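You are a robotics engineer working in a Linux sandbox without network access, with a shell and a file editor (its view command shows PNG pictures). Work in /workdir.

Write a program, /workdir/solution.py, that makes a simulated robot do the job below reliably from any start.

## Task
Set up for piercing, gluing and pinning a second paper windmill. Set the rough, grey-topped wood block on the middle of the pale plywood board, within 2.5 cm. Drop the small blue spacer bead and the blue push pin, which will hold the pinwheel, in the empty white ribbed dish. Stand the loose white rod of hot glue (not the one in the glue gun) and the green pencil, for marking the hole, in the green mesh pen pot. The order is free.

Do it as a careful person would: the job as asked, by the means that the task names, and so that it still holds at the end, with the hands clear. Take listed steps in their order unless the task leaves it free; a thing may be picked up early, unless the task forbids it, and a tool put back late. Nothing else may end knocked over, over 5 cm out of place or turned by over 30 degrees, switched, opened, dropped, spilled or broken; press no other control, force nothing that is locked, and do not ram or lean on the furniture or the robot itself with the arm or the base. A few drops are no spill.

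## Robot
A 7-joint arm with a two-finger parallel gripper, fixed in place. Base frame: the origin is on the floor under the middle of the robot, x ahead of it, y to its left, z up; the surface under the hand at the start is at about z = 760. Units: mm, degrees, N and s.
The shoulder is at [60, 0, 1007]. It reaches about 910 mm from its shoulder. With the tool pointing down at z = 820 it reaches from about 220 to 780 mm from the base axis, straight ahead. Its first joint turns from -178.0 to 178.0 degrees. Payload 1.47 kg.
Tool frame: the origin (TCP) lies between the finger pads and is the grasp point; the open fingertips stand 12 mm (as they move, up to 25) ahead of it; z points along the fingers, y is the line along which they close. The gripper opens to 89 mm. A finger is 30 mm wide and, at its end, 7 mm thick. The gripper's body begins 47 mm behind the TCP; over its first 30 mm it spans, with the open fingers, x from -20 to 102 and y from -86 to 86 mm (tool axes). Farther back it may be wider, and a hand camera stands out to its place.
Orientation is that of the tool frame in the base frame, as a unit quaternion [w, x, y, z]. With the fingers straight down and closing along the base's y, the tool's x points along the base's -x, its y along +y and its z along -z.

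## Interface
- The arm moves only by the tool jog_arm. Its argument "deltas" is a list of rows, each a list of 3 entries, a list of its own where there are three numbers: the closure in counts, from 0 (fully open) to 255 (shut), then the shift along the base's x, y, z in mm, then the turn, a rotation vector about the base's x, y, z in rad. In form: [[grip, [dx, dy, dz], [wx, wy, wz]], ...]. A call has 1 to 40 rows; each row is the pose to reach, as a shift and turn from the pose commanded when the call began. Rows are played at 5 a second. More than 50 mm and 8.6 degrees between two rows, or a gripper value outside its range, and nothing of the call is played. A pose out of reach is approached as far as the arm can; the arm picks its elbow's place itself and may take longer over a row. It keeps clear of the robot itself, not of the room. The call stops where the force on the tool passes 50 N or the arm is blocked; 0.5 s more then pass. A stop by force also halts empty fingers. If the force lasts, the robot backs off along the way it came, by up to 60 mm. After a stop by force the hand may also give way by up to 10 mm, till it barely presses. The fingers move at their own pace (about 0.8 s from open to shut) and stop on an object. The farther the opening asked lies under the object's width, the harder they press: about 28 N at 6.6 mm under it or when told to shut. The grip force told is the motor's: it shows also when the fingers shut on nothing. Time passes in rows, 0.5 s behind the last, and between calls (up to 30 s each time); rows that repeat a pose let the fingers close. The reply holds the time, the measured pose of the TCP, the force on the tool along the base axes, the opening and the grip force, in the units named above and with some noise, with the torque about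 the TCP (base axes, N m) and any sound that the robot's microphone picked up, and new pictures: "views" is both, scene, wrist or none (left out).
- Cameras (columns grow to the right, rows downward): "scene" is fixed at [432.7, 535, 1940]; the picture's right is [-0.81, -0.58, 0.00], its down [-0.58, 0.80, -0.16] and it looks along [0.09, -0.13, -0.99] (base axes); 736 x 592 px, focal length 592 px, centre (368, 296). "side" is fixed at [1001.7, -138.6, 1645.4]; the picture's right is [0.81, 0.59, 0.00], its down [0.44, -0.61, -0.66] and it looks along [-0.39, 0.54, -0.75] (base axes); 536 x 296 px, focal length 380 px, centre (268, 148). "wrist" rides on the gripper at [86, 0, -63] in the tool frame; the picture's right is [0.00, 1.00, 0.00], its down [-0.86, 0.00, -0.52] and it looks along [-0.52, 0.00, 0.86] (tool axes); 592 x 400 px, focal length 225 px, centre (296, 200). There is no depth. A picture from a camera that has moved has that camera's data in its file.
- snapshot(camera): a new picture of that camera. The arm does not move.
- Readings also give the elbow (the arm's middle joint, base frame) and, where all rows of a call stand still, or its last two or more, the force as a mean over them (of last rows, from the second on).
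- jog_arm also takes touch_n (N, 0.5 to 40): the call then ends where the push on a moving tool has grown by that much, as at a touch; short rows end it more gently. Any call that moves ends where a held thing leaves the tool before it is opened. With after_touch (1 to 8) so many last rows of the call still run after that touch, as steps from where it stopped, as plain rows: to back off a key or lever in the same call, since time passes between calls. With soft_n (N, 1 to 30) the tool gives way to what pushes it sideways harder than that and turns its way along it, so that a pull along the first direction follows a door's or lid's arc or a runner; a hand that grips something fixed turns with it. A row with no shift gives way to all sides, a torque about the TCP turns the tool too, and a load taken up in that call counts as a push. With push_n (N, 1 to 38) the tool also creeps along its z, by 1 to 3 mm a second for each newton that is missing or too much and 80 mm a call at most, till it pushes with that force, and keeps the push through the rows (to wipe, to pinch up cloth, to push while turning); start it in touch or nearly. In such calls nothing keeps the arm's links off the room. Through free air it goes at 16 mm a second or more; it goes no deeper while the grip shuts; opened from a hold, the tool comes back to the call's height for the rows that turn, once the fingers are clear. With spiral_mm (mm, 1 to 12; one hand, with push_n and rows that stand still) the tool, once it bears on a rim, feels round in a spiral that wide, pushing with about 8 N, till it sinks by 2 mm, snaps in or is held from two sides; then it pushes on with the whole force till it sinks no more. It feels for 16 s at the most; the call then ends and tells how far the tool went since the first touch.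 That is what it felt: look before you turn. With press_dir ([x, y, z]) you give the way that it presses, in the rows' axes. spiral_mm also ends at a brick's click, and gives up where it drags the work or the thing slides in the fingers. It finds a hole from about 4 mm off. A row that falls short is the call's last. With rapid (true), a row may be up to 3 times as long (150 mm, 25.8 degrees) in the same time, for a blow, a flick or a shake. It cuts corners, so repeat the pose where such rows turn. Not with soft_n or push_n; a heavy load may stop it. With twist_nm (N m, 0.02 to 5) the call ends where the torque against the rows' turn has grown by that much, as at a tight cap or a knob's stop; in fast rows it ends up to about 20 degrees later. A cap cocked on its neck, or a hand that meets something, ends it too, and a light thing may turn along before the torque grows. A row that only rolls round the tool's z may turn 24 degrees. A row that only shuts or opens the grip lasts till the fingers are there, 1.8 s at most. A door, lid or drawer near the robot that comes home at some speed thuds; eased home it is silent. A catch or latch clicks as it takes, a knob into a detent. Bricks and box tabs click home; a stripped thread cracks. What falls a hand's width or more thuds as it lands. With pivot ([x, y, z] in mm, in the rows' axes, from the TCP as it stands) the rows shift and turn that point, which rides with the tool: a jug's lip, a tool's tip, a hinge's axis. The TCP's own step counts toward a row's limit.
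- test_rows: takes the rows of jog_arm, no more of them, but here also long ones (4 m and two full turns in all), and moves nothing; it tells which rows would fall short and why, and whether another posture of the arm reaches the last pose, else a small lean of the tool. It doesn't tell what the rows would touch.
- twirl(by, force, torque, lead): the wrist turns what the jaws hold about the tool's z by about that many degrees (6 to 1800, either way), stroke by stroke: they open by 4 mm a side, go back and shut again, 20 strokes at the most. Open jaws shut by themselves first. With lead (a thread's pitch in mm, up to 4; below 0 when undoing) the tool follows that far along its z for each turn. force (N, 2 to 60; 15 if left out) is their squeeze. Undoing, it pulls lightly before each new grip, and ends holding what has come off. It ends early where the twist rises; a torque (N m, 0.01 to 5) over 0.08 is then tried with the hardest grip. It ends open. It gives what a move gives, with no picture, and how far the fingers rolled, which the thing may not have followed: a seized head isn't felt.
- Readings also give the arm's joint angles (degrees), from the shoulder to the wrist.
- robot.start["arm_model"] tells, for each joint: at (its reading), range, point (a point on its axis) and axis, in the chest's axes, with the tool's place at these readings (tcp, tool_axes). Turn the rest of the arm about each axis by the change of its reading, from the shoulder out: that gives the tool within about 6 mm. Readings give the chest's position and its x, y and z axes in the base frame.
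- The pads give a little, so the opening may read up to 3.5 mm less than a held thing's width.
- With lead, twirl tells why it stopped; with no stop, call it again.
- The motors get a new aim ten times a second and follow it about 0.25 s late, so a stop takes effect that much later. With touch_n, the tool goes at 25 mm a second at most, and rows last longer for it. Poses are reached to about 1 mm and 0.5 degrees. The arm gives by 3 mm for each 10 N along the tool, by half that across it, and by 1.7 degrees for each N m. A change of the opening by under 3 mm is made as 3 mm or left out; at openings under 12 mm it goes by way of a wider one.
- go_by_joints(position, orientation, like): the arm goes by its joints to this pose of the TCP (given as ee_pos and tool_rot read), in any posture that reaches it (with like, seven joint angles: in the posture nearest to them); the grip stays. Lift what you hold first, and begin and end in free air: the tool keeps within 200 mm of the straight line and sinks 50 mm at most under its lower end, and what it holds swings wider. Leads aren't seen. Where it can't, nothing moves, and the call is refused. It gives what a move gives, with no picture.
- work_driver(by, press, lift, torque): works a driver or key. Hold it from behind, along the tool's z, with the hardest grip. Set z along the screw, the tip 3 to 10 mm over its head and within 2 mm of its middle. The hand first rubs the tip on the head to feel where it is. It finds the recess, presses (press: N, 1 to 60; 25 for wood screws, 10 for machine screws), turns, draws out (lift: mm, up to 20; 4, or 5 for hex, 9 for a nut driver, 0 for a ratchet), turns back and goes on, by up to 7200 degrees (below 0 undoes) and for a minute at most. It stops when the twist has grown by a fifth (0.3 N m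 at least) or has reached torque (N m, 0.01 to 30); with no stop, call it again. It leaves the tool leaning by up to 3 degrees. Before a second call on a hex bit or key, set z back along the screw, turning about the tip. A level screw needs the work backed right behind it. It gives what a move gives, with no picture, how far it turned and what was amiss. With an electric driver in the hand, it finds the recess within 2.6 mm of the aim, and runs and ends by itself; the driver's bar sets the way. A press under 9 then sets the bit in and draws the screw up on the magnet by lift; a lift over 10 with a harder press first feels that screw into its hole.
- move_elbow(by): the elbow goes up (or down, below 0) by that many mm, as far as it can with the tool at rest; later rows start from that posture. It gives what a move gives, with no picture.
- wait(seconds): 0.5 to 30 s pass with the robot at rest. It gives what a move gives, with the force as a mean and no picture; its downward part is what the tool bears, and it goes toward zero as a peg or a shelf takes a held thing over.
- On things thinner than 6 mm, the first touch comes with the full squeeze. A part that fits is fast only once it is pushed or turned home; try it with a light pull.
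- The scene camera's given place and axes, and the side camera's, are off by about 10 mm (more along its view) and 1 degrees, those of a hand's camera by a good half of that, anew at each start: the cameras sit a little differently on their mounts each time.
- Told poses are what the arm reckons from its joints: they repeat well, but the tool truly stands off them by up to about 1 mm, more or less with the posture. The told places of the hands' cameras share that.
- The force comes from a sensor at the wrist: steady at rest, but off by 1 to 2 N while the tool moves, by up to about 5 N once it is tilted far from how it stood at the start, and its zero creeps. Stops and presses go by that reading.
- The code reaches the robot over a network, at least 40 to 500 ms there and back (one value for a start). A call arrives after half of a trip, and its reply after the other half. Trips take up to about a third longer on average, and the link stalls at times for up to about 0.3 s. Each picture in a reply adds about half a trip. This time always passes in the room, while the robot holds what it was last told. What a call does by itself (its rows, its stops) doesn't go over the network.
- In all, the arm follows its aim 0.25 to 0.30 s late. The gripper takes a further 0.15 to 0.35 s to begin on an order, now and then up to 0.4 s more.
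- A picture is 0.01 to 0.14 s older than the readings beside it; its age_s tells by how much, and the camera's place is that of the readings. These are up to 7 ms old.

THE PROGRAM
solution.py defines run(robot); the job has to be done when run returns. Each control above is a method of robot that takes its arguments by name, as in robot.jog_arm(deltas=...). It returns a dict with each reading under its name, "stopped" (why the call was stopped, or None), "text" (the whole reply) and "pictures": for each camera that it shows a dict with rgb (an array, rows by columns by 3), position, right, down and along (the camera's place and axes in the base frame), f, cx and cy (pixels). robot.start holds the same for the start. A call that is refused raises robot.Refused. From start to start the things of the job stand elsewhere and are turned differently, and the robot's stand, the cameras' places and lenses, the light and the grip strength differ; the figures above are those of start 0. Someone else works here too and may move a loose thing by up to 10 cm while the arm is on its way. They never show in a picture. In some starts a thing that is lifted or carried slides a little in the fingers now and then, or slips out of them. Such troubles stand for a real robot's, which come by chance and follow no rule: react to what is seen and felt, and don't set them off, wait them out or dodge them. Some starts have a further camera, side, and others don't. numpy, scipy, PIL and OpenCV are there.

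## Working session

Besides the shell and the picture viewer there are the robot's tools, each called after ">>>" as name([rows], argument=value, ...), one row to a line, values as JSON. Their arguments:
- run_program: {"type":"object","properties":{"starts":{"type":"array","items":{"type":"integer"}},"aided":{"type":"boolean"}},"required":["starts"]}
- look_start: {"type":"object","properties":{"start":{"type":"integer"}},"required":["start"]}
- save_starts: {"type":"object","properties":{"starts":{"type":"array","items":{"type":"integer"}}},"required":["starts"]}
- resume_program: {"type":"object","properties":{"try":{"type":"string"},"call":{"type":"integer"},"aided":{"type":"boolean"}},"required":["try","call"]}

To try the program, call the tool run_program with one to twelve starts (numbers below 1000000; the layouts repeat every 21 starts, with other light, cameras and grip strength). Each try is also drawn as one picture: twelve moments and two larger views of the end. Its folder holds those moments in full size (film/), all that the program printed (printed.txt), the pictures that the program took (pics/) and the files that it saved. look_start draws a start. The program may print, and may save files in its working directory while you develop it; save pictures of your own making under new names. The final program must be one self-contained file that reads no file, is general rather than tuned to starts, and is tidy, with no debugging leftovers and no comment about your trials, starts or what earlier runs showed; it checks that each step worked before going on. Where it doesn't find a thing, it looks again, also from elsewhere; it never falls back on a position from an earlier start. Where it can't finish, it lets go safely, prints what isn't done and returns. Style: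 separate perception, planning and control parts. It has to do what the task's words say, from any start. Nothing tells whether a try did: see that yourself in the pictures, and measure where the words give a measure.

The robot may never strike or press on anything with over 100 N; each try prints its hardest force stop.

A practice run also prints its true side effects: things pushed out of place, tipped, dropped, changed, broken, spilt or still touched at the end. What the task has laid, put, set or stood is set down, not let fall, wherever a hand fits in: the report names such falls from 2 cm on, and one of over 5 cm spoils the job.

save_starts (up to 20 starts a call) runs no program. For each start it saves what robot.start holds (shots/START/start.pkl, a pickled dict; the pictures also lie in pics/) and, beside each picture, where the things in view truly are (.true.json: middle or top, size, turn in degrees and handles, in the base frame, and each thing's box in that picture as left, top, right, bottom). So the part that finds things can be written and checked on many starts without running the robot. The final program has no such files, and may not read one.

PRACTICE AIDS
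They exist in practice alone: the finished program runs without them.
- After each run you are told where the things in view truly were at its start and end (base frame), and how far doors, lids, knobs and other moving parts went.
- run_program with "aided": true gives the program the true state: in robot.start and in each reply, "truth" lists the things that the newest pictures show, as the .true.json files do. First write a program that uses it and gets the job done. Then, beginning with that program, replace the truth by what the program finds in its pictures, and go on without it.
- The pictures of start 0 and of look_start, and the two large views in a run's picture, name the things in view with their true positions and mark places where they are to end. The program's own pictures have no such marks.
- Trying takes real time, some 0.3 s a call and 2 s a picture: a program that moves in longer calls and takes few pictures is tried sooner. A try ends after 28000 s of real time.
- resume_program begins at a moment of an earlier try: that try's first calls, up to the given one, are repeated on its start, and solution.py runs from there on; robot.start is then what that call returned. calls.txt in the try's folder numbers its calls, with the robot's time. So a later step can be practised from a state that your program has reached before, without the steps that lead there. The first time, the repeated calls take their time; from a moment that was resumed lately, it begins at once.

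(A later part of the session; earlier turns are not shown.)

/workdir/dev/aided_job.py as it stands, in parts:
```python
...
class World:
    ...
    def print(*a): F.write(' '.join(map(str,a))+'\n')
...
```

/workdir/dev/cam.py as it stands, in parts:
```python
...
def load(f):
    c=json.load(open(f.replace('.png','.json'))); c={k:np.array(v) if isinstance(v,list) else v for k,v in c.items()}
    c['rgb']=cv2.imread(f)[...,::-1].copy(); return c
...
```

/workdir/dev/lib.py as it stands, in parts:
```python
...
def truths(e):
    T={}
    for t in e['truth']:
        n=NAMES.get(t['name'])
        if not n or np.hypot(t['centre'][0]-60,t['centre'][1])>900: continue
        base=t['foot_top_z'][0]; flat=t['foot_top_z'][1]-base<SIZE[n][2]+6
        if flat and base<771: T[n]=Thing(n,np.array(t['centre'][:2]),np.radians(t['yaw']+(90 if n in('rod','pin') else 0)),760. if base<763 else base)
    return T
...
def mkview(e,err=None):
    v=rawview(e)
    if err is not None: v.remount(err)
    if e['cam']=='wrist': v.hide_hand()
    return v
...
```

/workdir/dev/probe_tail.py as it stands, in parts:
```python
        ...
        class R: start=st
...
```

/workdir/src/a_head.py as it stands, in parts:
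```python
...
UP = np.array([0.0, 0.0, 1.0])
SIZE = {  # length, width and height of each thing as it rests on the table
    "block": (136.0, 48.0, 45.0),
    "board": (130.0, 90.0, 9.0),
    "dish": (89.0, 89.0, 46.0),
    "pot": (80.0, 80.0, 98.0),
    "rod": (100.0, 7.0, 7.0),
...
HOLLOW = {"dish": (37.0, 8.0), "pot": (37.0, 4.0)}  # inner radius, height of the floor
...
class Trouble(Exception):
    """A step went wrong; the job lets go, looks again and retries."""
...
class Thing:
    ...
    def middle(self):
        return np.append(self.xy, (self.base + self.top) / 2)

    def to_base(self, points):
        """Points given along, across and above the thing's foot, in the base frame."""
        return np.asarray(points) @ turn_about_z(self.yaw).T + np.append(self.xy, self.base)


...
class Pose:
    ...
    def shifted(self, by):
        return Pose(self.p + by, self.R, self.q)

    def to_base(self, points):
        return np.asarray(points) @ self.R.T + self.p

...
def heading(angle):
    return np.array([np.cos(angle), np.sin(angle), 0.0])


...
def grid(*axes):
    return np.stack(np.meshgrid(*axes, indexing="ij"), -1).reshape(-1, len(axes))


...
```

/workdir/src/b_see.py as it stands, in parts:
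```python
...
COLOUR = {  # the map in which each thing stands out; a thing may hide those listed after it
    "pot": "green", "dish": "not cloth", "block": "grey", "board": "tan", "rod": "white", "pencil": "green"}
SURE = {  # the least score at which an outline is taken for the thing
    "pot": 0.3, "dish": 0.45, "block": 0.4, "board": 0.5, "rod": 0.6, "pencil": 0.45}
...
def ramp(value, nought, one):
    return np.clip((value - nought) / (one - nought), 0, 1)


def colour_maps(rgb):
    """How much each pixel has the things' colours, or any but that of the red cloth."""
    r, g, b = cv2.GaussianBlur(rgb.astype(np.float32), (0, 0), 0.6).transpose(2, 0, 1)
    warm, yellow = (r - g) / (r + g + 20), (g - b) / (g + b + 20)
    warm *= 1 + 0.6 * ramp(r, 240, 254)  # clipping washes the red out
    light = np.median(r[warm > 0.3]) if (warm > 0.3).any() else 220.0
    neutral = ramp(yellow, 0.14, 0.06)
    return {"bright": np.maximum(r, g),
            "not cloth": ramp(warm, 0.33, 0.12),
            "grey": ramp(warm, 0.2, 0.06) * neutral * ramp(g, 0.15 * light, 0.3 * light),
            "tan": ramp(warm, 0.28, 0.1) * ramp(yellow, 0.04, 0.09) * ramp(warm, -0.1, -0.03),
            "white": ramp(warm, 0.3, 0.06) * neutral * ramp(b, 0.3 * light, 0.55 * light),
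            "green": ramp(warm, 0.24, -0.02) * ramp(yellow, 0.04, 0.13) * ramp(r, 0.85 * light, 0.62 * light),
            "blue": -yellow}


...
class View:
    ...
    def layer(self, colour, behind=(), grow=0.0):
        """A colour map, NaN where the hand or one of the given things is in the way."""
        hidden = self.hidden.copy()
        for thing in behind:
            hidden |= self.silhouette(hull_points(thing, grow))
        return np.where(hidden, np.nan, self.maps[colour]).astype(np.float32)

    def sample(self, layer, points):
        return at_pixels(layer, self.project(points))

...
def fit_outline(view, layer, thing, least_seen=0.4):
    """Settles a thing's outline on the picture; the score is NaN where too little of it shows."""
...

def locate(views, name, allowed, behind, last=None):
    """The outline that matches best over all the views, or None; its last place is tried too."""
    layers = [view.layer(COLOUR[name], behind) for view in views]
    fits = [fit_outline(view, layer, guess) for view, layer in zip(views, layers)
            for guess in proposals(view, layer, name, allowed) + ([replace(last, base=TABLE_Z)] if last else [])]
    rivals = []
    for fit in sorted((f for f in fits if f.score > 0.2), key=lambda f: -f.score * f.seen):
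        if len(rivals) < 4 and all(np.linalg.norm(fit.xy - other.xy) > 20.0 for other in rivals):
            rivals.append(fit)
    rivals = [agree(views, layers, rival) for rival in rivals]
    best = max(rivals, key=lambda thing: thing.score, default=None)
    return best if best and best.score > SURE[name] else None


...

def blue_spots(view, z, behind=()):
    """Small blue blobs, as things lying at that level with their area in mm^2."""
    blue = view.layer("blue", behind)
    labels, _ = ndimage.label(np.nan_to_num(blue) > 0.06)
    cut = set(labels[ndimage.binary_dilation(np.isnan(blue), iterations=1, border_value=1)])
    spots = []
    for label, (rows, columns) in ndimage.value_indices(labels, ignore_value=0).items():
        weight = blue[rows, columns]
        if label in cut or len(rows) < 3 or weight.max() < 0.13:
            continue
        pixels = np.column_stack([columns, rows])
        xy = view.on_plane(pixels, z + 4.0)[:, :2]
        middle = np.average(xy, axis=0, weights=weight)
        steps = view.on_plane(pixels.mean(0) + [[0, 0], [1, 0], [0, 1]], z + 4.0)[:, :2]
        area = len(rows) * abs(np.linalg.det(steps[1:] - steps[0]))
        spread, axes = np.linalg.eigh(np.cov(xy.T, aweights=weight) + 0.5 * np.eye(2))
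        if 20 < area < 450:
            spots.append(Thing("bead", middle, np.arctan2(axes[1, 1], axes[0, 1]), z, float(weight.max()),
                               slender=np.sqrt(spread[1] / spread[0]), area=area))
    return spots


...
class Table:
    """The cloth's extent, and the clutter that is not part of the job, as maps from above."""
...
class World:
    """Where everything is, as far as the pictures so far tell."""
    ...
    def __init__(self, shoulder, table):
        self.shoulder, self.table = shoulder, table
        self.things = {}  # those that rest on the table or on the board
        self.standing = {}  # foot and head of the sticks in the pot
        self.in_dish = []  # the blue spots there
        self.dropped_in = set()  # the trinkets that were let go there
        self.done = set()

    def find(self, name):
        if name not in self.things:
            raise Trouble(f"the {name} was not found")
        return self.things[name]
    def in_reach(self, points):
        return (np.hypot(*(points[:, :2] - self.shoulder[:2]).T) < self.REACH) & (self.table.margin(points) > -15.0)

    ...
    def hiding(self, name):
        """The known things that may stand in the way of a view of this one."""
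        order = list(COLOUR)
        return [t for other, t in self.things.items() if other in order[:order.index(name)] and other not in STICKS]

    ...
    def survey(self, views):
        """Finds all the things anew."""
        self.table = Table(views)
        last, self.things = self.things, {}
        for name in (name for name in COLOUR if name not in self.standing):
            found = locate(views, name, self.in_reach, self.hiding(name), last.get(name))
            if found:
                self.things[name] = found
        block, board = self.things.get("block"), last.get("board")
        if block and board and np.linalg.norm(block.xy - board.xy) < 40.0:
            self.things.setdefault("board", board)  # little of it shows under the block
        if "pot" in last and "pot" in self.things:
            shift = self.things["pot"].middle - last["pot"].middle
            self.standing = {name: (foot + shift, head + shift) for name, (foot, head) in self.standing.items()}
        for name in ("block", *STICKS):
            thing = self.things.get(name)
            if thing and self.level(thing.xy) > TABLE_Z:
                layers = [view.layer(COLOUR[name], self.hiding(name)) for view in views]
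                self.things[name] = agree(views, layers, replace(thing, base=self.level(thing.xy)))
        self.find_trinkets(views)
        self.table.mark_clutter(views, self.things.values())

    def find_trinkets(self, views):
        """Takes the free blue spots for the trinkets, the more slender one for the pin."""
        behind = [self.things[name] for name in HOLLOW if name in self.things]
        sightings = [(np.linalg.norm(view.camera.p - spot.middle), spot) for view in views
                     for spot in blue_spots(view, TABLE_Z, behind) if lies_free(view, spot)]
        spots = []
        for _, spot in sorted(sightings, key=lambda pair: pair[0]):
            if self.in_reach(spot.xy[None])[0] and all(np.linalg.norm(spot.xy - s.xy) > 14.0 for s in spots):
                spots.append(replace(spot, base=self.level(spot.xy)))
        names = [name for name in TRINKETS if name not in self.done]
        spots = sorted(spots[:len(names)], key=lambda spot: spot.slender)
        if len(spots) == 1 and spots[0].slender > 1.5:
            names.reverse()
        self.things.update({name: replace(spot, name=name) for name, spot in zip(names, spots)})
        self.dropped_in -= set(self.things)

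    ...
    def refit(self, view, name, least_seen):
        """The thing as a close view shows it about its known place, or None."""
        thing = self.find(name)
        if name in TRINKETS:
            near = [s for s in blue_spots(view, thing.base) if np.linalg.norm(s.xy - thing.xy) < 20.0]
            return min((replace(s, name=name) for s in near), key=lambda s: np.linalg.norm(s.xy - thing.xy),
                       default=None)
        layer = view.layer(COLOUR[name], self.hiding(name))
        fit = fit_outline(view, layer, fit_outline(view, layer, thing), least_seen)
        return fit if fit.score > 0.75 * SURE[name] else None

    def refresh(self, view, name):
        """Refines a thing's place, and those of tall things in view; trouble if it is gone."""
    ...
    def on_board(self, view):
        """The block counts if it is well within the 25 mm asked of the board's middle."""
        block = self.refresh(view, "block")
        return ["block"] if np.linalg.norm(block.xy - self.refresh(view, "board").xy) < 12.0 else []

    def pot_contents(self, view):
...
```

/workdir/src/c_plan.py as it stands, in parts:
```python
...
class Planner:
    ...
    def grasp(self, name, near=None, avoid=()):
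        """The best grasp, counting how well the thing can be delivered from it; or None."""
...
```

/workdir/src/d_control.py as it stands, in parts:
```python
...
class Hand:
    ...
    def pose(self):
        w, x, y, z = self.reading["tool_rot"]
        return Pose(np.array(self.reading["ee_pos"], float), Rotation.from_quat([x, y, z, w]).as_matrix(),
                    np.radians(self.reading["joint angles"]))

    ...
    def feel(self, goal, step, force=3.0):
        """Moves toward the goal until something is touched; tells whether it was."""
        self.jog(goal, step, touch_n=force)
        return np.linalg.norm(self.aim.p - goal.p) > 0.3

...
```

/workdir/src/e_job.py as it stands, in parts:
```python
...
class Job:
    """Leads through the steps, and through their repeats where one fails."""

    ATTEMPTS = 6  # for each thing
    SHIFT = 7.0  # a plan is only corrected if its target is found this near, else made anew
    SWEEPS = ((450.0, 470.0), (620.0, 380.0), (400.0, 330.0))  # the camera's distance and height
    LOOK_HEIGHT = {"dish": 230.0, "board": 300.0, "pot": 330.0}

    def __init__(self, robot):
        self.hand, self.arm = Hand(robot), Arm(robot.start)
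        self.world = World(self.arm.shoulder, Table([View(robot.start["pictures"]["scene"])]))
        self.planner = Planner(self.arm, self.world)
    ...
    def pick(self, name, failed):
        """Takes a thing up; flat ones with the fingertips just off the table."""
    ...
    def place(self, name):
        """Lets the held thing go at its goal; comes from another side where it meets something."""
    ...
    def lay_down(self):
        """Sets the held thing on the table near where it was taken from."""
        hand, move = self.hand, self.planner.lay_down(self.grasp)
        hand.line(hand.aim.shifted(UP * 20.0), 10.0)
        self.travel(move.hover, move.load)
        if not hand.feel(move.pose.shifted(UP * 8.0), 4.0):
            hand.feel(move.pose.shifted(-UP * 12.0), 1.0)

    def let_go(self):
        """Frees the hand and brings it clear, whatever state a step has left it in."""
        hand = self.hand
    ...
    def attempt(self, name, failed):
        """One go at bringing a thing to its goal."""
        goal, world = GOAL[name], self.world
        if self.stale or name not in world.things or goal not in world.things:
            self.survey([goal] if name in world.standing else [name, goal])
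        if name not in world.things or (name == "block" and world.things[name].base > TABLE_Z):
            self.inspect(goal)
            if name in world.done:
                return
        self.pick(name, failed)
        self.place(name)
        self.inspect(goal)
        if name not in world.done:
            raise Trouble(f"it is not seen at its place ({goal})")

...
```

```bash
cd /workdir && grep " 0 [0-9]* warm" /tmp/faces.txt | python3 -c "
import sys,re
for l in sys.stdin:
    a=[float(x) for x in re.findall(r'-?\d\.\d\d\d',l)]
    if a[5]-a[4]>0.012: print(l.strip())"; python3 - <<'P'
def sub(f,a,b):
    s=open(f).read(); assert s.count(a)==1,(f,a,s.count(a)); open(f,'w').write(s.replace(a,b))
f='src/b_see.py'
sub(f,'''            "tan": ramp''','''            "dark": ramp(warm, 0.3, 0.15) * ramp(r, 0.85 * light, 0.68 * light),
            "tan": ramp''')
sub(f,'''            "blue": -yellow}
''','''            "blue": -yellow,
            "brown": warm + yellow}


def colour_of(thing):
    """A block that has tipped over shows no grey, but is darker than cloth and board."""
    return "dark" if thing.roll else COLOUR[thing.name]
''')
sub(f,'''def locate(views, name, allowed, behind, last=None):''','''def locate(views, name, colour, allowed, behind, last=None):''')
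sub(f,'''    layers = [view.layer(COLOUR[name], behind) for view in views]
    fits = [fit_outline(view, layer, guess)''','''    layers = [view.layer(colour, behind) for view in views]
    fits = [fit_outline(view, layer, guess)''')
sub(f,'''def blue_spots(view''','''def top_tint(views, block):
    """How brown the block's upper face is, in the view that has it largest; NaN if none shows it."""
    face = block.to_base(grid(np.linspace(-50, 50, 21), np.linspace(-12, 12, 7), [SIZE["block"][2]]))
    for view in sorted(views, key=lambda view: np.linalg.norm(view.camera.p - block.middle)):
        tints = view.sample(view.layer("brown"), face)
        if np.isfinite(tints).mean() > 0.4:
            return float(np.nanmedian(tints))
    return np.nan


def blue_spots(view''')
sub(f,'''        self.done = set()

    def find(''','''        self.done = set()
        self.grey = np.nan  # the tint of the block's top, as first seen
        self.roll_axis = heading(0.0)  # about which the block was last rolled

    def find(''')
sub(f,'''            found = locate(views, name, self.in_reach, self.hiding(name), last.get(name))
            if found:
                self.things[name] = found
''','''            colours = ("grey", "dark") if name == "block" and np.isfinite(self.grey) else (COLOUR[name],)
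            found = [locate(views, name, c, self.in_reach, self.hiding(name), last.get(name)) for c in colours]
            if any(found):
                self.things[name] = max(filter(None, found), key=lambda thing: thing.score)
        if "block" in self.things:
            self.judge_face(views)
''')
sub(f,'''                layers = [view.layer(COLOUR[name], self.hiding(name)) for view in views]''','''                layers = [view.layer(colour_of(thing), self.hiding(name)) for view in views]''')
sub(f,'''    def find_trinkets(self''','''    def judge_face(self, views):
        """A block whose top is browner than at first has tipped; it is rolled on one way until grey is up."""
        block = self.things["block"]
        tint = top_tint(views, block)
        if np.isnan(self.grey):
            self.grey = tint
        sense = 1 if self.roll_axis @ heading(block.yaw) > 0 else -1
        self.things["block"] = replace(block, roll=sense if tint > self.grey + 0.04 else 0)

    def find_trinkets(self''')
sub(f,'''        layer = view.layer(COLOUR[name], self.hiding(name))
        fit = fit_outline''','''        layer = view.layer(colour_of(thing), self.hiding(name))
        fit = fit_outline''')
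sub(f,'''        """The block counts if it is well within the 25 mm asked of the board's middle."""
        block = self.refresh(view, "block")
        return ["block"] if np.linalg.norm(block.xy - self.refresh(view, "board").xy) < 12.0 else []
''','''        """The block counts if it is grey side up and well within the 25 mm asked of the board's middle."""
        off = self.refresh(view, "block").xy - self.refresh(view, "board").xy
        self.judge_face([view])
        return ["block"] if np.linalg.norm(off) < 12.0 and not self.things["block"].roll else []
''')
P
cat > dev/faces2.py <<'P'
# surveys replayed with the tipped-block additions
import sys; sys.path.insert(0,'dev')
from lib import *
from multiprocessing import Pool
def job(f):
    L=pickle.load(open(f,'rb')); out=[]; groups=[]; prev=False
    for e in L:
        s='sweep' in e['tag']
        if s and not prev: groups.append([])
        if s: groups[-1].append(e)
        prev=s
    mount=L[-1]['mount']; ref=None; w=World(np.array([60,0,1007.]),None)
    for G in groups:
        G=G[:4]; views=[mkview(e,mount) for e in G]; w.table=Table(views)
        T=[t for e in G for t in e['truth'] if 'rough' in t['name']]
        if not T: continue
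        T=T[-1]; w.things={n:t for e in G for n,t in truths(e).items() if n in HOLLOW}
        s=f"[tilt {T['tilt']} z{T['foot_top_z'][0]-760:.0f}"
        for c in ('grey','dark'):
            b=locate(views,'block',c,w.in_reach,list(w.things.values()))
            if b is None: s+=f' {c} -'; continue
            t=top_tint(views,b); ref=t if ref is None else ref
            s+=f" {c} {b.score:.2f}/{np.linalg.norm(b.xy-T['centre'][:2]):.0f}/{t-ref:+.3f}"
        out.append(s+']')
    ins=[]
    for e in L:
        if 'inspect' in e['tag']:
            T=[t for t in e['truth'] if 'rough' in t['name']]; v=mkview(e,mount)
            if T and np.linalg.norm(v.camera.p[:2]-T[0]['centre'][:2])<120 and T[0]['foot_top_z'][0]>765:
                ins.append(round(top_tint([v],Thing('block',np.array(T[0]['centre'][:2]),np.radians(T[0]['yaw']),769.))-ref,3))
    return f[5:-8]+' '+' '.join(out)+' insp '+str(ins)
if __name__=='__main__':
    for l in Pool(2).imap(job,sorted(glob.glob(sys.argv[1]))): print(l)
P
time python3 dev/faces2.py 'runs/01[2359]*/log.pkl'
```

```text
011_start8 0 5 warm 0.000..0.014 yellow 0.058..0.065 rb 0.059..0.079 rough 0.069..0.085 grey 0.911..0.953
012_start29 0 17 warm -0.000..0.050 yellow 0.045..0.057 rb 0.045..0.106 rough 0.052..0.134 grey 0.823..0.994
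013_start32 0 32 warm -0.033..-0.019 yellow 0.003..0.007 rb -0.030..-0.012 rough 0.051..0.075 grey 0.979..1.000
014_start39 0 4 warm 0.003..0.030 yellow 0.050..0.083 rb 0.053..0.113 rough 0.053..0.081 grey 0.705..0.978
014_start44 0 4 warm 0.000..0.005 yellow 0.051..0.059 rb 0.051..0.063 rough 0.068..0.104 grey 0.963..0.986
015_start49 0 3 warm 0.016..0.024 yellow 0.041..0.054 rb 0.057..0.078 rough 0.054..0.055 grey 0.984..0.996
019_start61 0 6 warm -0.010..-0.004 yellow 0.032..0.042 rb 0.021..0.038 rough 0.049..0.068 grey 0.993..0.999
012_start25 [tilt 0 z0 grey 0.86/1/+0.000 dark 0.69/3/-0.001] [tilt 0 z0 grey 0.85/1/+0.000 dark 0.69/3/-0.000] [tilt 0 z9 grey 0.84/5/-0.003 dark 0.49/4/-0.001] [tilt 0 z9 grey 0.84/6/-0.003 dark 0.48/5/-0.002] insp [-0.002, 0.002, -0.003, -0.003]
012_start26 [tilt 0 z0 grey 0.96/2/+0.000 dark 0.76/2/+0.001] [tilt 0 z0 grey 0.96/2/+0.000 dark 0.75/5/+0.000] [tilt 0 z0 grey 0.97/2/-0.000 dark 0.77/2/+0.000] [tilt 0 z9 grey 0.67/7/-0.001 dark 0.57/11/-0.001] [tilt 0 z9 grey 0.66/8/-0.001 dark 0.57/11/-0.001] insp [0.001, 0.002]
012_start27 [tilt 0 z0 grey 0.88/6/+0.000 dark 0.75/2/-0.002] [tilt 0 z0 grey 0.88/3/-0.001 dark 0.73/2/-0.001] [tilt 0 z0 grey 0.88/3/-0.002 dark 0.73/3/-0.004] [tilt 0 z0 grey 0.80/5/+0.001 dark 0.69/8/+0.002] [tilt 0 z9 grey 0.87/2/+0.001 dark 0.53/251/-0.036] [tilt 0 z9 grey 0.80/2/-0.000 dark 0.46/256/-0.036] insp [0.001, -0.001, -0.001]
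012_start28 [tilt 0 z0 grey 0.87/7/+0.000 dark 0.65/19/+0.002] [tilt 0 z0 grey 0.86/7/-0.000 dark 0.66/19/+0.002] [tilt 0 z9 grey 0.68/7/-0.005 dark 0.42/12/-0.005] [tilt 0 z9 grey 0.77/7/-0.002 dark 0.42/8/-0.003] [tilt 0 z9 grey 0.77/7/-0.002 dark 0.44/9/-0.004] [tilt 0 z9 grey 0.76/7/-0.002 dark 0.45/8/-0.003] insp [-0.005, -0.004, -0.004, -0.004, -0.005]
012_start29 [tilt 0 z0 grey 0.68/6/+0.000 dark 0.59/9/-0.000] [tilt 0 z9 grey 0.87/5/-0.007 dark 0.55/10/-0.007] [tilt 0 z9 grey 0.85/4/-0.007 dark 0.54/9/-0.008] [tilt 0 z9 grey 0.86/4/-0.007 dark 0.55/10/-0.007] [tilt 0 z9 grey 0.87/4/-0.007 dark 0.53/10/-0.008] insp [-0.005, -0.005]
012_start30 [tilt 0 z0 grey 0.78/6/+0.000 dark 0.60/8/+0.001] [tilt 0 z0 grey 0.77/6/-0.000 dark 0.62/8/+0.002] [tilt 7 z0 grey 0.71/3/+0.001 dark 0.50/19/+0.003] [tilt 0 z0 grey 0.75/4/+0.002 dark 0.73/10/-0.001] [tilt 0 z0 grey 0.75/4/+0.002 dark 0.70/5/+0.003] [tilt 0 z0 grey 0.77/3/+0.000 dark 0.67/9/-0.000] [tilt 0 z0 grey 0.78/3/-0.000 dark 0.69/10/-0.001] [tilt 0 z0 grey 0.77/3/+0.001 dark 0.67/9/+0.000] [tilt 0 z0 grey 0.76/3/+0.002 dark 0.71/10/+0.000] [tilt 0 z0 grey 0.76/3/+0.001 dark 0.68/10/-0.000] insp []
013_start30 [tilt 0 z0 grey 0.78/7/+0.000 dark 0.63/8/+0.001] [tilt 7 z0 grey 0.73/3/+0.002 dark 0.47/19/+0.004] [tilt 0 z9 grey 0.81/3/-0.001 dark 0.40/34/+0.068] insp [-0.003, -0.004]
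013_start31 [tilt 0 z0 grey 0.89/3/+0.000 dark 0.53/15/+0.007] [tilt 0 z0 grey 0.89/3/-0.000 dark 0.52/14/+0.008] [tilt 0 z0 grey 0.88/3/-0.003 dark 0.43/208/-0.044] [tilt 0 z9 grey 0.85/13/-0.003 dark 0.47/260/-0.044] [tilt 0 z9 grey 0.86/4/-0.004 dark 0.50/259/-0.043] [tilt 0 z9 grey 0.86/3/-0.005 dark 0.41/268/-0.038] insp [-0.009, -0.008]
013_start32 [tilt 0 z0 grey 0.82/4/+0.000 dark 0.60/18/+0.004] [tilt 0 z0 grey 0.81/5/-0.000 dark 0.59/18/+0.004] [tilt 0 z9 grey 0.56/3/+0.005 dark -] [tilt 0 z9 grey 0.64/5/+0.008 dark -] [tilt 0 z9 grey 0.63/5/+0.008 dark -] [tilt 0 z9 grey 0.61/6/+0.007 dark -] [tilt 0 z9 grey 0.64/5/+0.008 dark -] [tilt 0 z9 grey 0.64/5/+0.008 dark -] [tilt 0 z9 grey 0.63/5/+0.008 dark -] [tilt 0 z9 grey 0.62/6/+0.007 dark 0.41/9/+0.005] insp [0.003, 0.003, 0.003, 0.003]
013_start33 [tilt 0 z0 grey 0.90/2/+0.000 dark 0.65/6/+0.002] [tilt 0 z0 grey 0.89/2/+0.000 dark 0.62/7/+0.003] [tilt 0 z9 grey 0.83/1/-0.001 dark 0.46/12/-0.001] [tilt 0 z9 grey 0.81/1/-0.000 dark 0.48/22/+0.029] [tilt 0 z9 grey 0.81/1/-0.000 dark 0.50/22/+0.034] insp [0.001, 0.001, 0.001]
013_start34 [tilt 0 z0 grey 0.97/1/+0.000 dark 0.72/3/-0.000] [tilt 0 z9 grey 0.74/4/+0.001 dark 0.43/8/-0.001] [tilt 0 z9 grey 0.79/8/+0.002 dark 0.48/9/-0.001] [tilt 0 z9 grey 0.78/5/-0.000 dark 0.48/8/+0.000] insp [-0.001, 0.002, -0.003, -0.003]
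013_start35 [tilt 0 z0 grey 0.92/3/+0.000 dark 0.63/14/+0.007] [tilt 0 z0 grey 0.92/2/+0.000 dark 0.64/15/+0.006] [tilt 0 z9 grey 0.80/4/+0.003 dark 0.61/20/+0.007] [tilt 0 z9 grey 0.81/4/+0.003 dark 0.61/21/+0.008] [tilt 0 z9 grey 0.80/4/+0.003 dark 0.60/20/+0.008] [tilt 0 z9 grey 0.80/4/+0.003 dark 0.61/21/+0.008] [tilt 0 z9 grey 0.80/4/+0.003 dark 0.61/20/+0.007] [tilt 0 z9 grey 0.80/4/+0.004 dark 0.62/20/+0.008] [tilt 0 z9 grey 0.80/4/+0.003 dark 0.61/20/+0.007] insp [0.005, 0.005]
015_start48 [tilt 0 z0 grey 0.97/3/+0.000 dark 0.52/7/-0.001] [tilt 0 z9 grey 0.66/6/-0.001 dark 0.54/251/-0.039] insp [0.001, 0.0]
015_start49 [tilt 0 z0 grey 0.86/8/+0.000 dark 0.49/28/+0.002] insp [-0.025, -0.025]
015_start50 [tilt 0 z0 grey 0.67/6/+0.000 dark 0.53/5/-0.001] insp [0.003]
015_start51 [tilt 0 z0 grey 0.88/5/+0.000 dark 0.63/8/+0.001] insp [0.002, 0.002]
015_start52 [tilt 0 z0 grey 0.84/9/+0.000 dark 0.52/5/-0.002] insp [0.0, 0.001]
015_start53 [tilt 0 z0 grey 0.84/8/+0.000 dark 0.64/13/+0.002] [tilt 0 z9 grey 0.66/3/+0.000 dark -] insp [-0.0, -0.0]
015_start54 [tilt 0 z0 grey 0.89/3/+0.000 dark 0.61/9/+0.002] insp [0.001, 0.001]
015_start55 [tilt 0 z0 grey 0.94/2/+0.000 dark 0.66/3/-0.002] insp [0.0, 0.0]
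015_start56 [tilt 0 z0 grey 0.86/11/+0.000 dark 0.65/11/+0.000] insp [-0.001, -0.0]
015_start57 [tilt 0 z0 grey 0.75/5/+0.000 dark 0.80/8/+0.002] insp [-0.007, -0.008]
015_start58 [tilt 0 z0 grey 0.94/3/+0.000 dark 0.77/6/+0.002] insp [-0.004, -0.003]
015_start59 [tilt 0 z0 grey 0.79/4/+0.000 dark 0.65/680/-0.239] [tilt 0 z0 grey 0.85/6/-0.002 dark 0.50/29/+0.164] [tilt 0 z9 grey 0.84/7/+0.003 dark 0.54/865/-0.211] insp [0.003, 0.003]
019_start50 [tilt 0 z0 grey 0.67/6/+0.000 dark 0.51/5/-0.001] insp [0.002, 0.001]
019_start60 [tilt 0 z0 grey 0.91/2/+0.000 dark 0.53/6/+0.000] [tilt 0 z0 grey 0.94/3/-0.003 dark 0.74/8/+0.001] insp [-0.002, -0.002]
019_start61 [tilt 0 z0 grey 0.92/7/+0.000 dark 0.67/9/-0.006] [tilt 0 z9 grey 0.80/5/-0.012 dark -] insp [-0.01, -0.01]
019_start62 [tilt 0 z0 grey 0.78/3/+0.000 dark 0.79/3/-0.001] insp [-0.006, -0.007]
019_start63 [tilt 0 z0 grey 0.95/2/+0.000 dark 0.56/0/+0.000] insp [0.004, 0.005]
019_start64 [tilt 0 z0 grey 0.90/9/+0.000 dark 0.62/22/+0.002] [tilt 0 z9 grey 0.79/3/-0.003 dark 0.44/51/+0.137] insp [-0.005, -0.005]
019_start65 [tilt 0 z0 grey 0.92/7/+0.000 dark 0.68/8/+0.001] [tilt 90 z0 grey 0.56/6/+0.079 dark 0.66/5/+0.089] insp [0.078, 0.08]
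019_start66 [tilt 0 z0 grey 0.76/3/+0.000 dark 0.50/33/+0.133] [tilt 0 z9 grey 0.72/4/+0.002 dark -] insp [-0.0, 0.001]
019_start67 [tilt 0 z0 grey 0.94/5/+0.000 dark 0.74/11/+0.001] [tilt 0 z0 grey 0.94/6/-0.000 dark 0.74/11/-0.000] insp [-0.001, 0.0]
019_start68 [tilt 0 z0 grey 0.86/2/+0.000 dark 0.73/3/-0.000] insp [0.003, 0.003]
019_start70 [tilt 0 z0 grey 0.79/6/+0.000 dark 0.60/19/+0.003] [tilt 0 z9 grey 0.66/3/+0.001 dark 0.45/49/+0.138] insp [-0.001, -0.001]
019_start71 [tilt 0 z0 grey 0.60/4/+0.000 dark 0.61/30/+0.003] [tilt 0 z0 grey 0.97/4/-0.001 dark 0.72/7/-0.001] insp [-0.002, -0.001]
real	1m58.308s
user	3m47.233s
sys	0m2.834s
```

```bash
cd /workdir && cat dev/faults.py; sed -n '/def survey(self, views)/,/def find_trinkets/p' src/b_see.py
```

```text
import os,re
m=re.search(r'start(\d+)',os.getcwd()); N=int(m.group(1)) if m else -1
dbg0=lambda *a: dbg('FAULT',*a)
PLAN={ # what goes wrong once, by start
 30:{'rod':('beside',42),'block':('shift',70)},
 31:{'rod':('beside',40),'pin':('drop',0.5),'pencil':('drop',0.7),'block':('drop',0.7)},
 32:{'rod':('drop',0.7),'pencil':('beside',40),'bead':('drop',0.9),'block':('shift',32)},
 33:{'rod':('beside',40),'pencil':('shift',35),'block':('drop',0.9),'pin':('drop',0.9)},
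 34:{'rod':('drop',0.5),'pencil':('drop',0.5),'block':('shift',55)},
 35:{'rod':('drop',0.75),'pencil':('drop',0.9),'bead':('shift',100)},
}.get(N,{})
rng=np.random.default_rng(N+5)
old_place=Job.place
def place(self,name):
    kind,v=PLAN.pop(name,(None,0)); w=self.world; h=self.hand; g=self.grasp
    if kind: dbg0(name,kind,v)
    if kind=='shift':
        t=w.things[GOAL[name]]
        for _ in range(300):
            n=replace(t,xy=t.xy+heading(rng.uniform(0,7))[:2]*v)
            P=hull_points(n)
            if w.table.margin(P).min()>5 and np.linalg.norm(n.xy-[60,0])<700 and all(thing_distance(o,P).min()>10 for q,o in w.things.items() if q!=n.name): break
        w.things[n.name]=n
    if kind=='drop':
        mv=self.planner.release(name,g); path=[h.pose]+self.planner.route(h.pose,mv.hover,h.gap,g.load)
        d=np.cumsum([0]+[np.linalg.norm((b.p-a.p)[:2])+1e-3 for a,b in zip(path,path[1:])]); want=v*d[-1]
        for k in range(1,len(path)):
            if d[k]<=want+1e-6: h.hop(path[k]); continue
            q=path[k-1].q+(path[k].q-path[k-1].q)*(want-d[k-1])/(d[k]-d[k-1]); p,R,_,_=self.arm.forward(q[None]); h.hop(Pose(p[0],R[0],q)); break
        h.set_gap(h.gap+14); self.hand.robot.wait(seconds=1.0); h.set_gap(0); raise Trouble('(fault) dropped')
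    if kind=='beside':
        pot=w.things['pot']; ms=[]
        for a in range(0,360,15):
            for turn in range(0,360,20):
                R=turn_about_z(np.radians(turn))@g.pose.R; P=g.load@R.T; c=pot.xy+heading(np.radians(a))[:2]*(v+30)
                p=np.append(c-P[:,:2].mean(0),g.pose.p[2]); pose=Pose(p,R); dd=thing_distance(pot,pose.to_base(g.load)).min()
                if 6<dd<v-22 and w.table.margin(pose.to_base(g.load)).min()>20: ms.append(Move(pose,pose.shifted(UP*120),g.gap,rng.uniform(0,3),g.tilt,g.load))
        mv=next(self.planner.ranked(ms,Room(w),3.0)); self.travel(mv.hover,g.load); h.feel(mv.pose.shifted(UP*1),5.0); h.set_gap(16); h.retreat(40,60)
        raise Trouble('(fault) laid beside the pot')
    old_place(self,name)
Job.place=place
    def survey(self, views):
        """Finds all the things anew."""
        self.table = Table(views)
        last, self.things = self.things, {}
        for name in (name for name in COLOUR if name not in self.standing):
            colours = ("grey", "dark") if name == "block" and np.isfinite(self.grey) else (COLOUR[name],)
            found = [locate(views, name, c, self.in_reach, self.hiding(name), last.get(name)) for c in colours]
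            if any(found):
                self.things[name] = max(filter(None, found), key=lambda thing: thing.score)
        if "block" in self.things:
            self.judge_face(views)
        block, board = self.things.get("block"), last.get("board")
        if block and board and np.linalg.norm(block.xy - board.xy) < 40.0:
            self.things.setdefault("board", board)  # little of it shows under the block
        if "pot" in last and "pot" in self.things:
            shift = self.things["pot"].middle - last["pot"].middle
            self.standing = {name: (foot + shift, head + shift) for name, (foot, head) in self.standing.items()}
        for name in ("block", *STICKS):
            thing = self.things.get(name)
            if thing and self.level(thing.xy) > TABLE_Z:
                layers = [view.layer(colour_of(thing), self.hiding(name)) for view in views]
                self.things[name] = agree(views, layers, replace(thing, base=self.level(thing.xy)))
        self.find_trinkets(views)
        self.table.mark_clutter(views, self.things.values())

    def judge_face(self, views):
        """A block whose top is browner than at first has tipped; it is rolled on one way until grey is up."""
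        block = self.things["block"]
        tint = top_tint(views, block)
        if np.isnan(self.grey):
            self.grey = tint
        sense = 1 if self.roll_axis @ heading(block.yaw) > 0 else -1
        self.things["block"] = replace(block, roll=sense if tint > self.grey + 0.04 else 0)

    def find_trinkets(self, views):
```

```bash
cd /workdir && python3 - <<'P'
def sub(f,a,b):
    s=open(f).read(); assert s.count(a)==1,(f,a,s.count(a)); open(f,'w').write(s.replace(a,b))
f='src/b_see.py'
sub(f,'''            "dark": ramp(warm, 0.3, 0.15) * ramp(r, 0.85 * light, 0.68 * light),
''','''            "wood": ramp(warm, 0.25, 0.12) * ramp(warm, -0.08, -0.03) * lit * ramp(r, 0.85 * light, 0.68 * light),
''')
sub(f,'''    neutral = ramp(yellow, 0.14, 0.06)
''','''    neutral, lit = ramp(yellow, 0.14, 0.06), ramp(g, 0.15 * light, 0.3 * light)
''')
sub(f,'''neutral * ramp(g, 0.15 * light, 0.3 * light),''','''neutral * lit,''')
sub(f,'''    return "dark" if thing.roll''','''    return "wood" if thing.roll''')
sub(f,'''            colours = ("grey", "dark") if name == "block" and np.isfinite(self.grey) else (COLOUR[name],)
            found = [locate(views, name, c, self.in_reach, self.hiding(name), last.get(name)) for c in colours]
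            if any(found):
                self.things[name] = max(filter(None, found), key=lambda thing: thing.score)
        if "block" in self.things:
            self.judge_face(views)
''','''            found = locate(views, name, COLOUR[name], self.in_reach, self.hiding(name), last.get(name))
            if name == "block":
                found = self.judge_face(views, found)
                if (not found or found.roll) and np.isfinite(self.grey):
                    tipped = locate(views, name, "wood", self.in_reach, self.hiding(name), found)
                    found = self.judge_face(views, tipped) or found
            if found:
                self.things[name] = found
''')
sub(f,'''    def judge_face(self, views):
        """A block whose top is browner than at first has tipped; it is rolled on one way until grey is up."""
        block = self.things["block"]
        tint''','''    def judge_face(self, views, block):
        """A block whose top is browner than at first has tipped; it is rolled on one way until grey is up."""
        if block is None:
            return None
        tint''')
sub(f,'''        self.things["block"] = replace(block, roll=sense if tint > self.grey + 0.04 else 0)''','''        return replace(block, roll=sense if tint > self.grey + 0.04 else 0)''')
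sub(f,'''        off = self.refresh(view, "block").xy - self.refresh(view, "board").xy
        self.judge_face([view])
        return ["block"] if np.linalg.norm(off) < 12.0 and not self.things["block"].roll else []
''','''        block = self.judge_face([view], self.refresh(view, "block"))
        return ["block"] if np.linalg.norm(block.xy - self.refresh(view, "board").xy) < 12.0 and not block.roll else []
''')
f='src/e_job.py'
sub(f,'''        self.pick(name, failed)
        self.place(name)
''','''        self.pick(name, failed)
        if self.grasp.roll:
            raise Trouble("its grey side is not up, so it is rolled over")
        self.place(name)
''')
sub(f,'''            hand.feel(move.pose.shifted(-UP * 12.0), 1.0)
''','''            hand.feel(move.pose.shifted(-UP * 12.0), 1.0)
        if self.grasp.roll:
            self.world.roll_axis = self.grasp.roll * move.pose.R[:, 0]
''')
sub(f,'ATTEMPTS = 6 ','ATTEMPTS = 8 ')
P
cat > dev/faces3.py <<'P'
# best false block with the true one masked out
import sys; sys.path.insert(0,'dev')
from lib import *
from multiprocessing import Pool
SURE['block']=0.2
def job(f):
    L=pickle.load(open(f,'rb')); G=[e for e in L[:5] if 'sweep' in e['tag']]
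    views=[mkview(e,L[-1]['mount']) for e in G]; w=World(np.array([60,0,1007.]),Table(views))
    T={n:t for e in G for n,t in truths(e).items()}; s=f[5:-8]
    for c in ('grey','wood'):
        b=locate(views,'block',c,w.in_reach,[T[n] for n in HOLLOW]); s+=f" {c} true {b.score:.2f}/{np.linalg.norm(b.xy-T['block'].xy):.0f}"; ref=top_tint(views,b)
        b=locate(views,'block',c,lambda p:w.in_reach(p)&(np.linalg.norm(p[:,:2]-T['block'].xy,axis=1)>90),[T[n] for n in (*HOLLOW,'block')])
        s+=' false -' if b is None else f" false {b.score:.2f} {b.xy.round()} {top_tint(views,b)-ref:+.2f}"
    return s
for l in Pool(2).imap(job,sorted(glob.glob(sys.argv[1]))): print(l)
P
python3 dev/faces3.py 'runs/01[459]*/log.pkl'
```

```text
014_start36 grey true 0.75/7 false 0.42 [273. 766.] -0.07 wood true 0.49/1 false 0.38 [-170.  664.] -0.01
014_start37 grey true 0.89/6 false 0.40 [326. 786.] -0.05 wood true 0.74/10 false 0.38 [-157.  721.] -0.02
014_start38 grey true 0.78/5 false 0.39 [311. 797.] -0.02 wood true 0.50/14 false 0.39 [-132.  693.] -0.00
014_start39 grey true 0.93/4 false 0.49 [291. 815.] -0.02 wood true 0.60/3 false 0.39 [277. 829.] -0.07
014_start40 grey true 0.95/1 false 0.54 [364. 801.] -0.05 wood true 0.71/3 false 0.43 [ 768. -144.] +0.00
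014_start41 grey true 0.66/4 false 0.41 [323. 763.] -0.03 wood true 0.75/0 false 0.39 [ 708. -205.] +0.02
014_start42 grey true 0.93/4 false 0.40 [367. 781.] +0.41 wood true 0.72/4 false 0.38 [-118.  679.] +0.01
014_start43 grey true 0.82/7 false 0.41 [321. 776.] -0.06 wood true 0.69/6 false 0.35 [-118.  680.] +0.00
014_start44 grey true 0.88/2 false 0.51 [397. 783.] +0.42 wood true 0.66/10 false 0.39 [ 774. -140.] +0.00
014_start45 grey true 0.84/7 false 0.53 [ 880. -156.] +0.01 wood true 0.45/8 false 0.53 [ 880. -155.] +0.01
014_start46 grey true 0.89/3 false 0.39 [285. 754.] -0.05 wood true 0.72/8 false 0.39 [ 712. -210.] +0.00
014_start47 grey true 0.89/3 false 0.47 [366. 767.] -0.06 wood true 0.81/3 false 0.35 [  5. 580.] +0.01
015_start48 grey true 0.97/3 false 0.58 [955. 146.] -0.28 wood true 0.63/4 false 0.38 [ 715. -205.] +0.01
015_start49 grey true 0.86/8 false 0.42 [ 770. -149.] +0.01 wood true 0.48/27 false 0.37 [ 98. 520.] +0.06
015_start50 grey true 0.67/6 false 0.48 [752. 442.] -0.05 wood true 0.55/6 false 0.45 [ 465. -731.] +0.01
015_start51 grey true 0.88/5 false 0.45 [345. 837.] -0.04 wood true 0.65/7 false 0.45 [-144.  791.] +0.00
015_start52 grey true 0.84/9 false 0.44 [328. 764.] -0.05 wood true 0.56/11 false 0.38 [-147.  703.] +0.01
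015_start53 grey true 0.84/8 false 0.42 [317. 336.] +0.03 wood true 0.69/13 false 0.33 [643.  10.] +0.19
015_start54 grey true 0.89/3 false 0.60 [932. 151.] -0.26 wood true 0.62/7 false 0.43 [269. 803.] -0.05
015_start55 grey true 0.94/2 false 0.47 [253. 806.] -0.04 wood true 0.72/2 false 0.45 [556. 147.] +0.50
015_start56 grey true 0.86/11 false 0.50 [318. 777.] -0.04 wood true 0.67/11 false 0.35 [ 712. -217.] +0.00
015_start57 grey true 0.75/5 false 0.49 [280. 769.] -0.05 wood true 0.83/7 false 0.37 [ 718. -220.] +0.00
015_start58 grey true 0.94/3 false 0.47 [327. 776.] -0.01 wood true 0.88/4 false 0.46 [ 912. -171.] -0.00
015_start59 grey true 0.79/4 false 0.49 [946. 188.] -0.17 wood true 0.49/6 false 0.37 [ 722. -147.] +0.01
019_start50 grey true 0.67/6 false 0.52 [793. 411.] -0.04 wood true 0.54/6 false 0.45 [ 469. -731.] +0.01
019_start60 grey true 0.91/2 false 0.38 [ 736. -165.] +0.01 wood true 0.62/6 false 0.47 [ 858. -140.] +0.48
019_start61 grey true 0.92/7 false 0.46 [357. 817.] -0.06 wood true 0.69/7 false 0.34 [ 66. 567.] +0.02
019_start62 grey true 0.78/3 false 0.47 [313. 770.] -0.05 wood true 0.83/2 false 0.31 [-147.  646.] +0.00
019_start63 grey true 0.95/2 false 0.55 [337. 763.] -0.04 wood true 0.62/0 false 0.43 [ 739. -175.] +0.01
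019_start64 grey true 0.90/9 false 0.41 [ 760. -198.] +0.00 wood true 0.64/12 false 0.41 [ 761. -198.] +0.00
019_start65 grey true 0.92/7 false 0.43 [376. 804.] -0.03 wood true 0.69/8 false 0.34 [ 757. -133.] +0.00
019_start66 grey true 0.76/3 false 0.40 [330. 829.] -0.02 wood true 0.51/23 false 0.41 [ 722. -151.] +0.01
019_start67 grey true 0.94/5 false 0.40 [291. 237.] +0.04 wood true 0.85/7 false 0.39 [275. 805.] -0.04
019_start68 grey true 0.86/2 false 0.43 [ 758. -190.] +0.01 wood true 0.77/3 false 0.42 [ 758. -190.] +0.01
019_start70 grey true 0.79/6 false 0.42 [358. 812.] -0.04 wood true 0.62/18 false 0.33 [699. -71.] +0.00
019_start71 grey true 0.60/4 false 0.38 [373. -17.] +0.00 wood true 0.59/12 false 0.45 [ 473. -729.] +0.00
```

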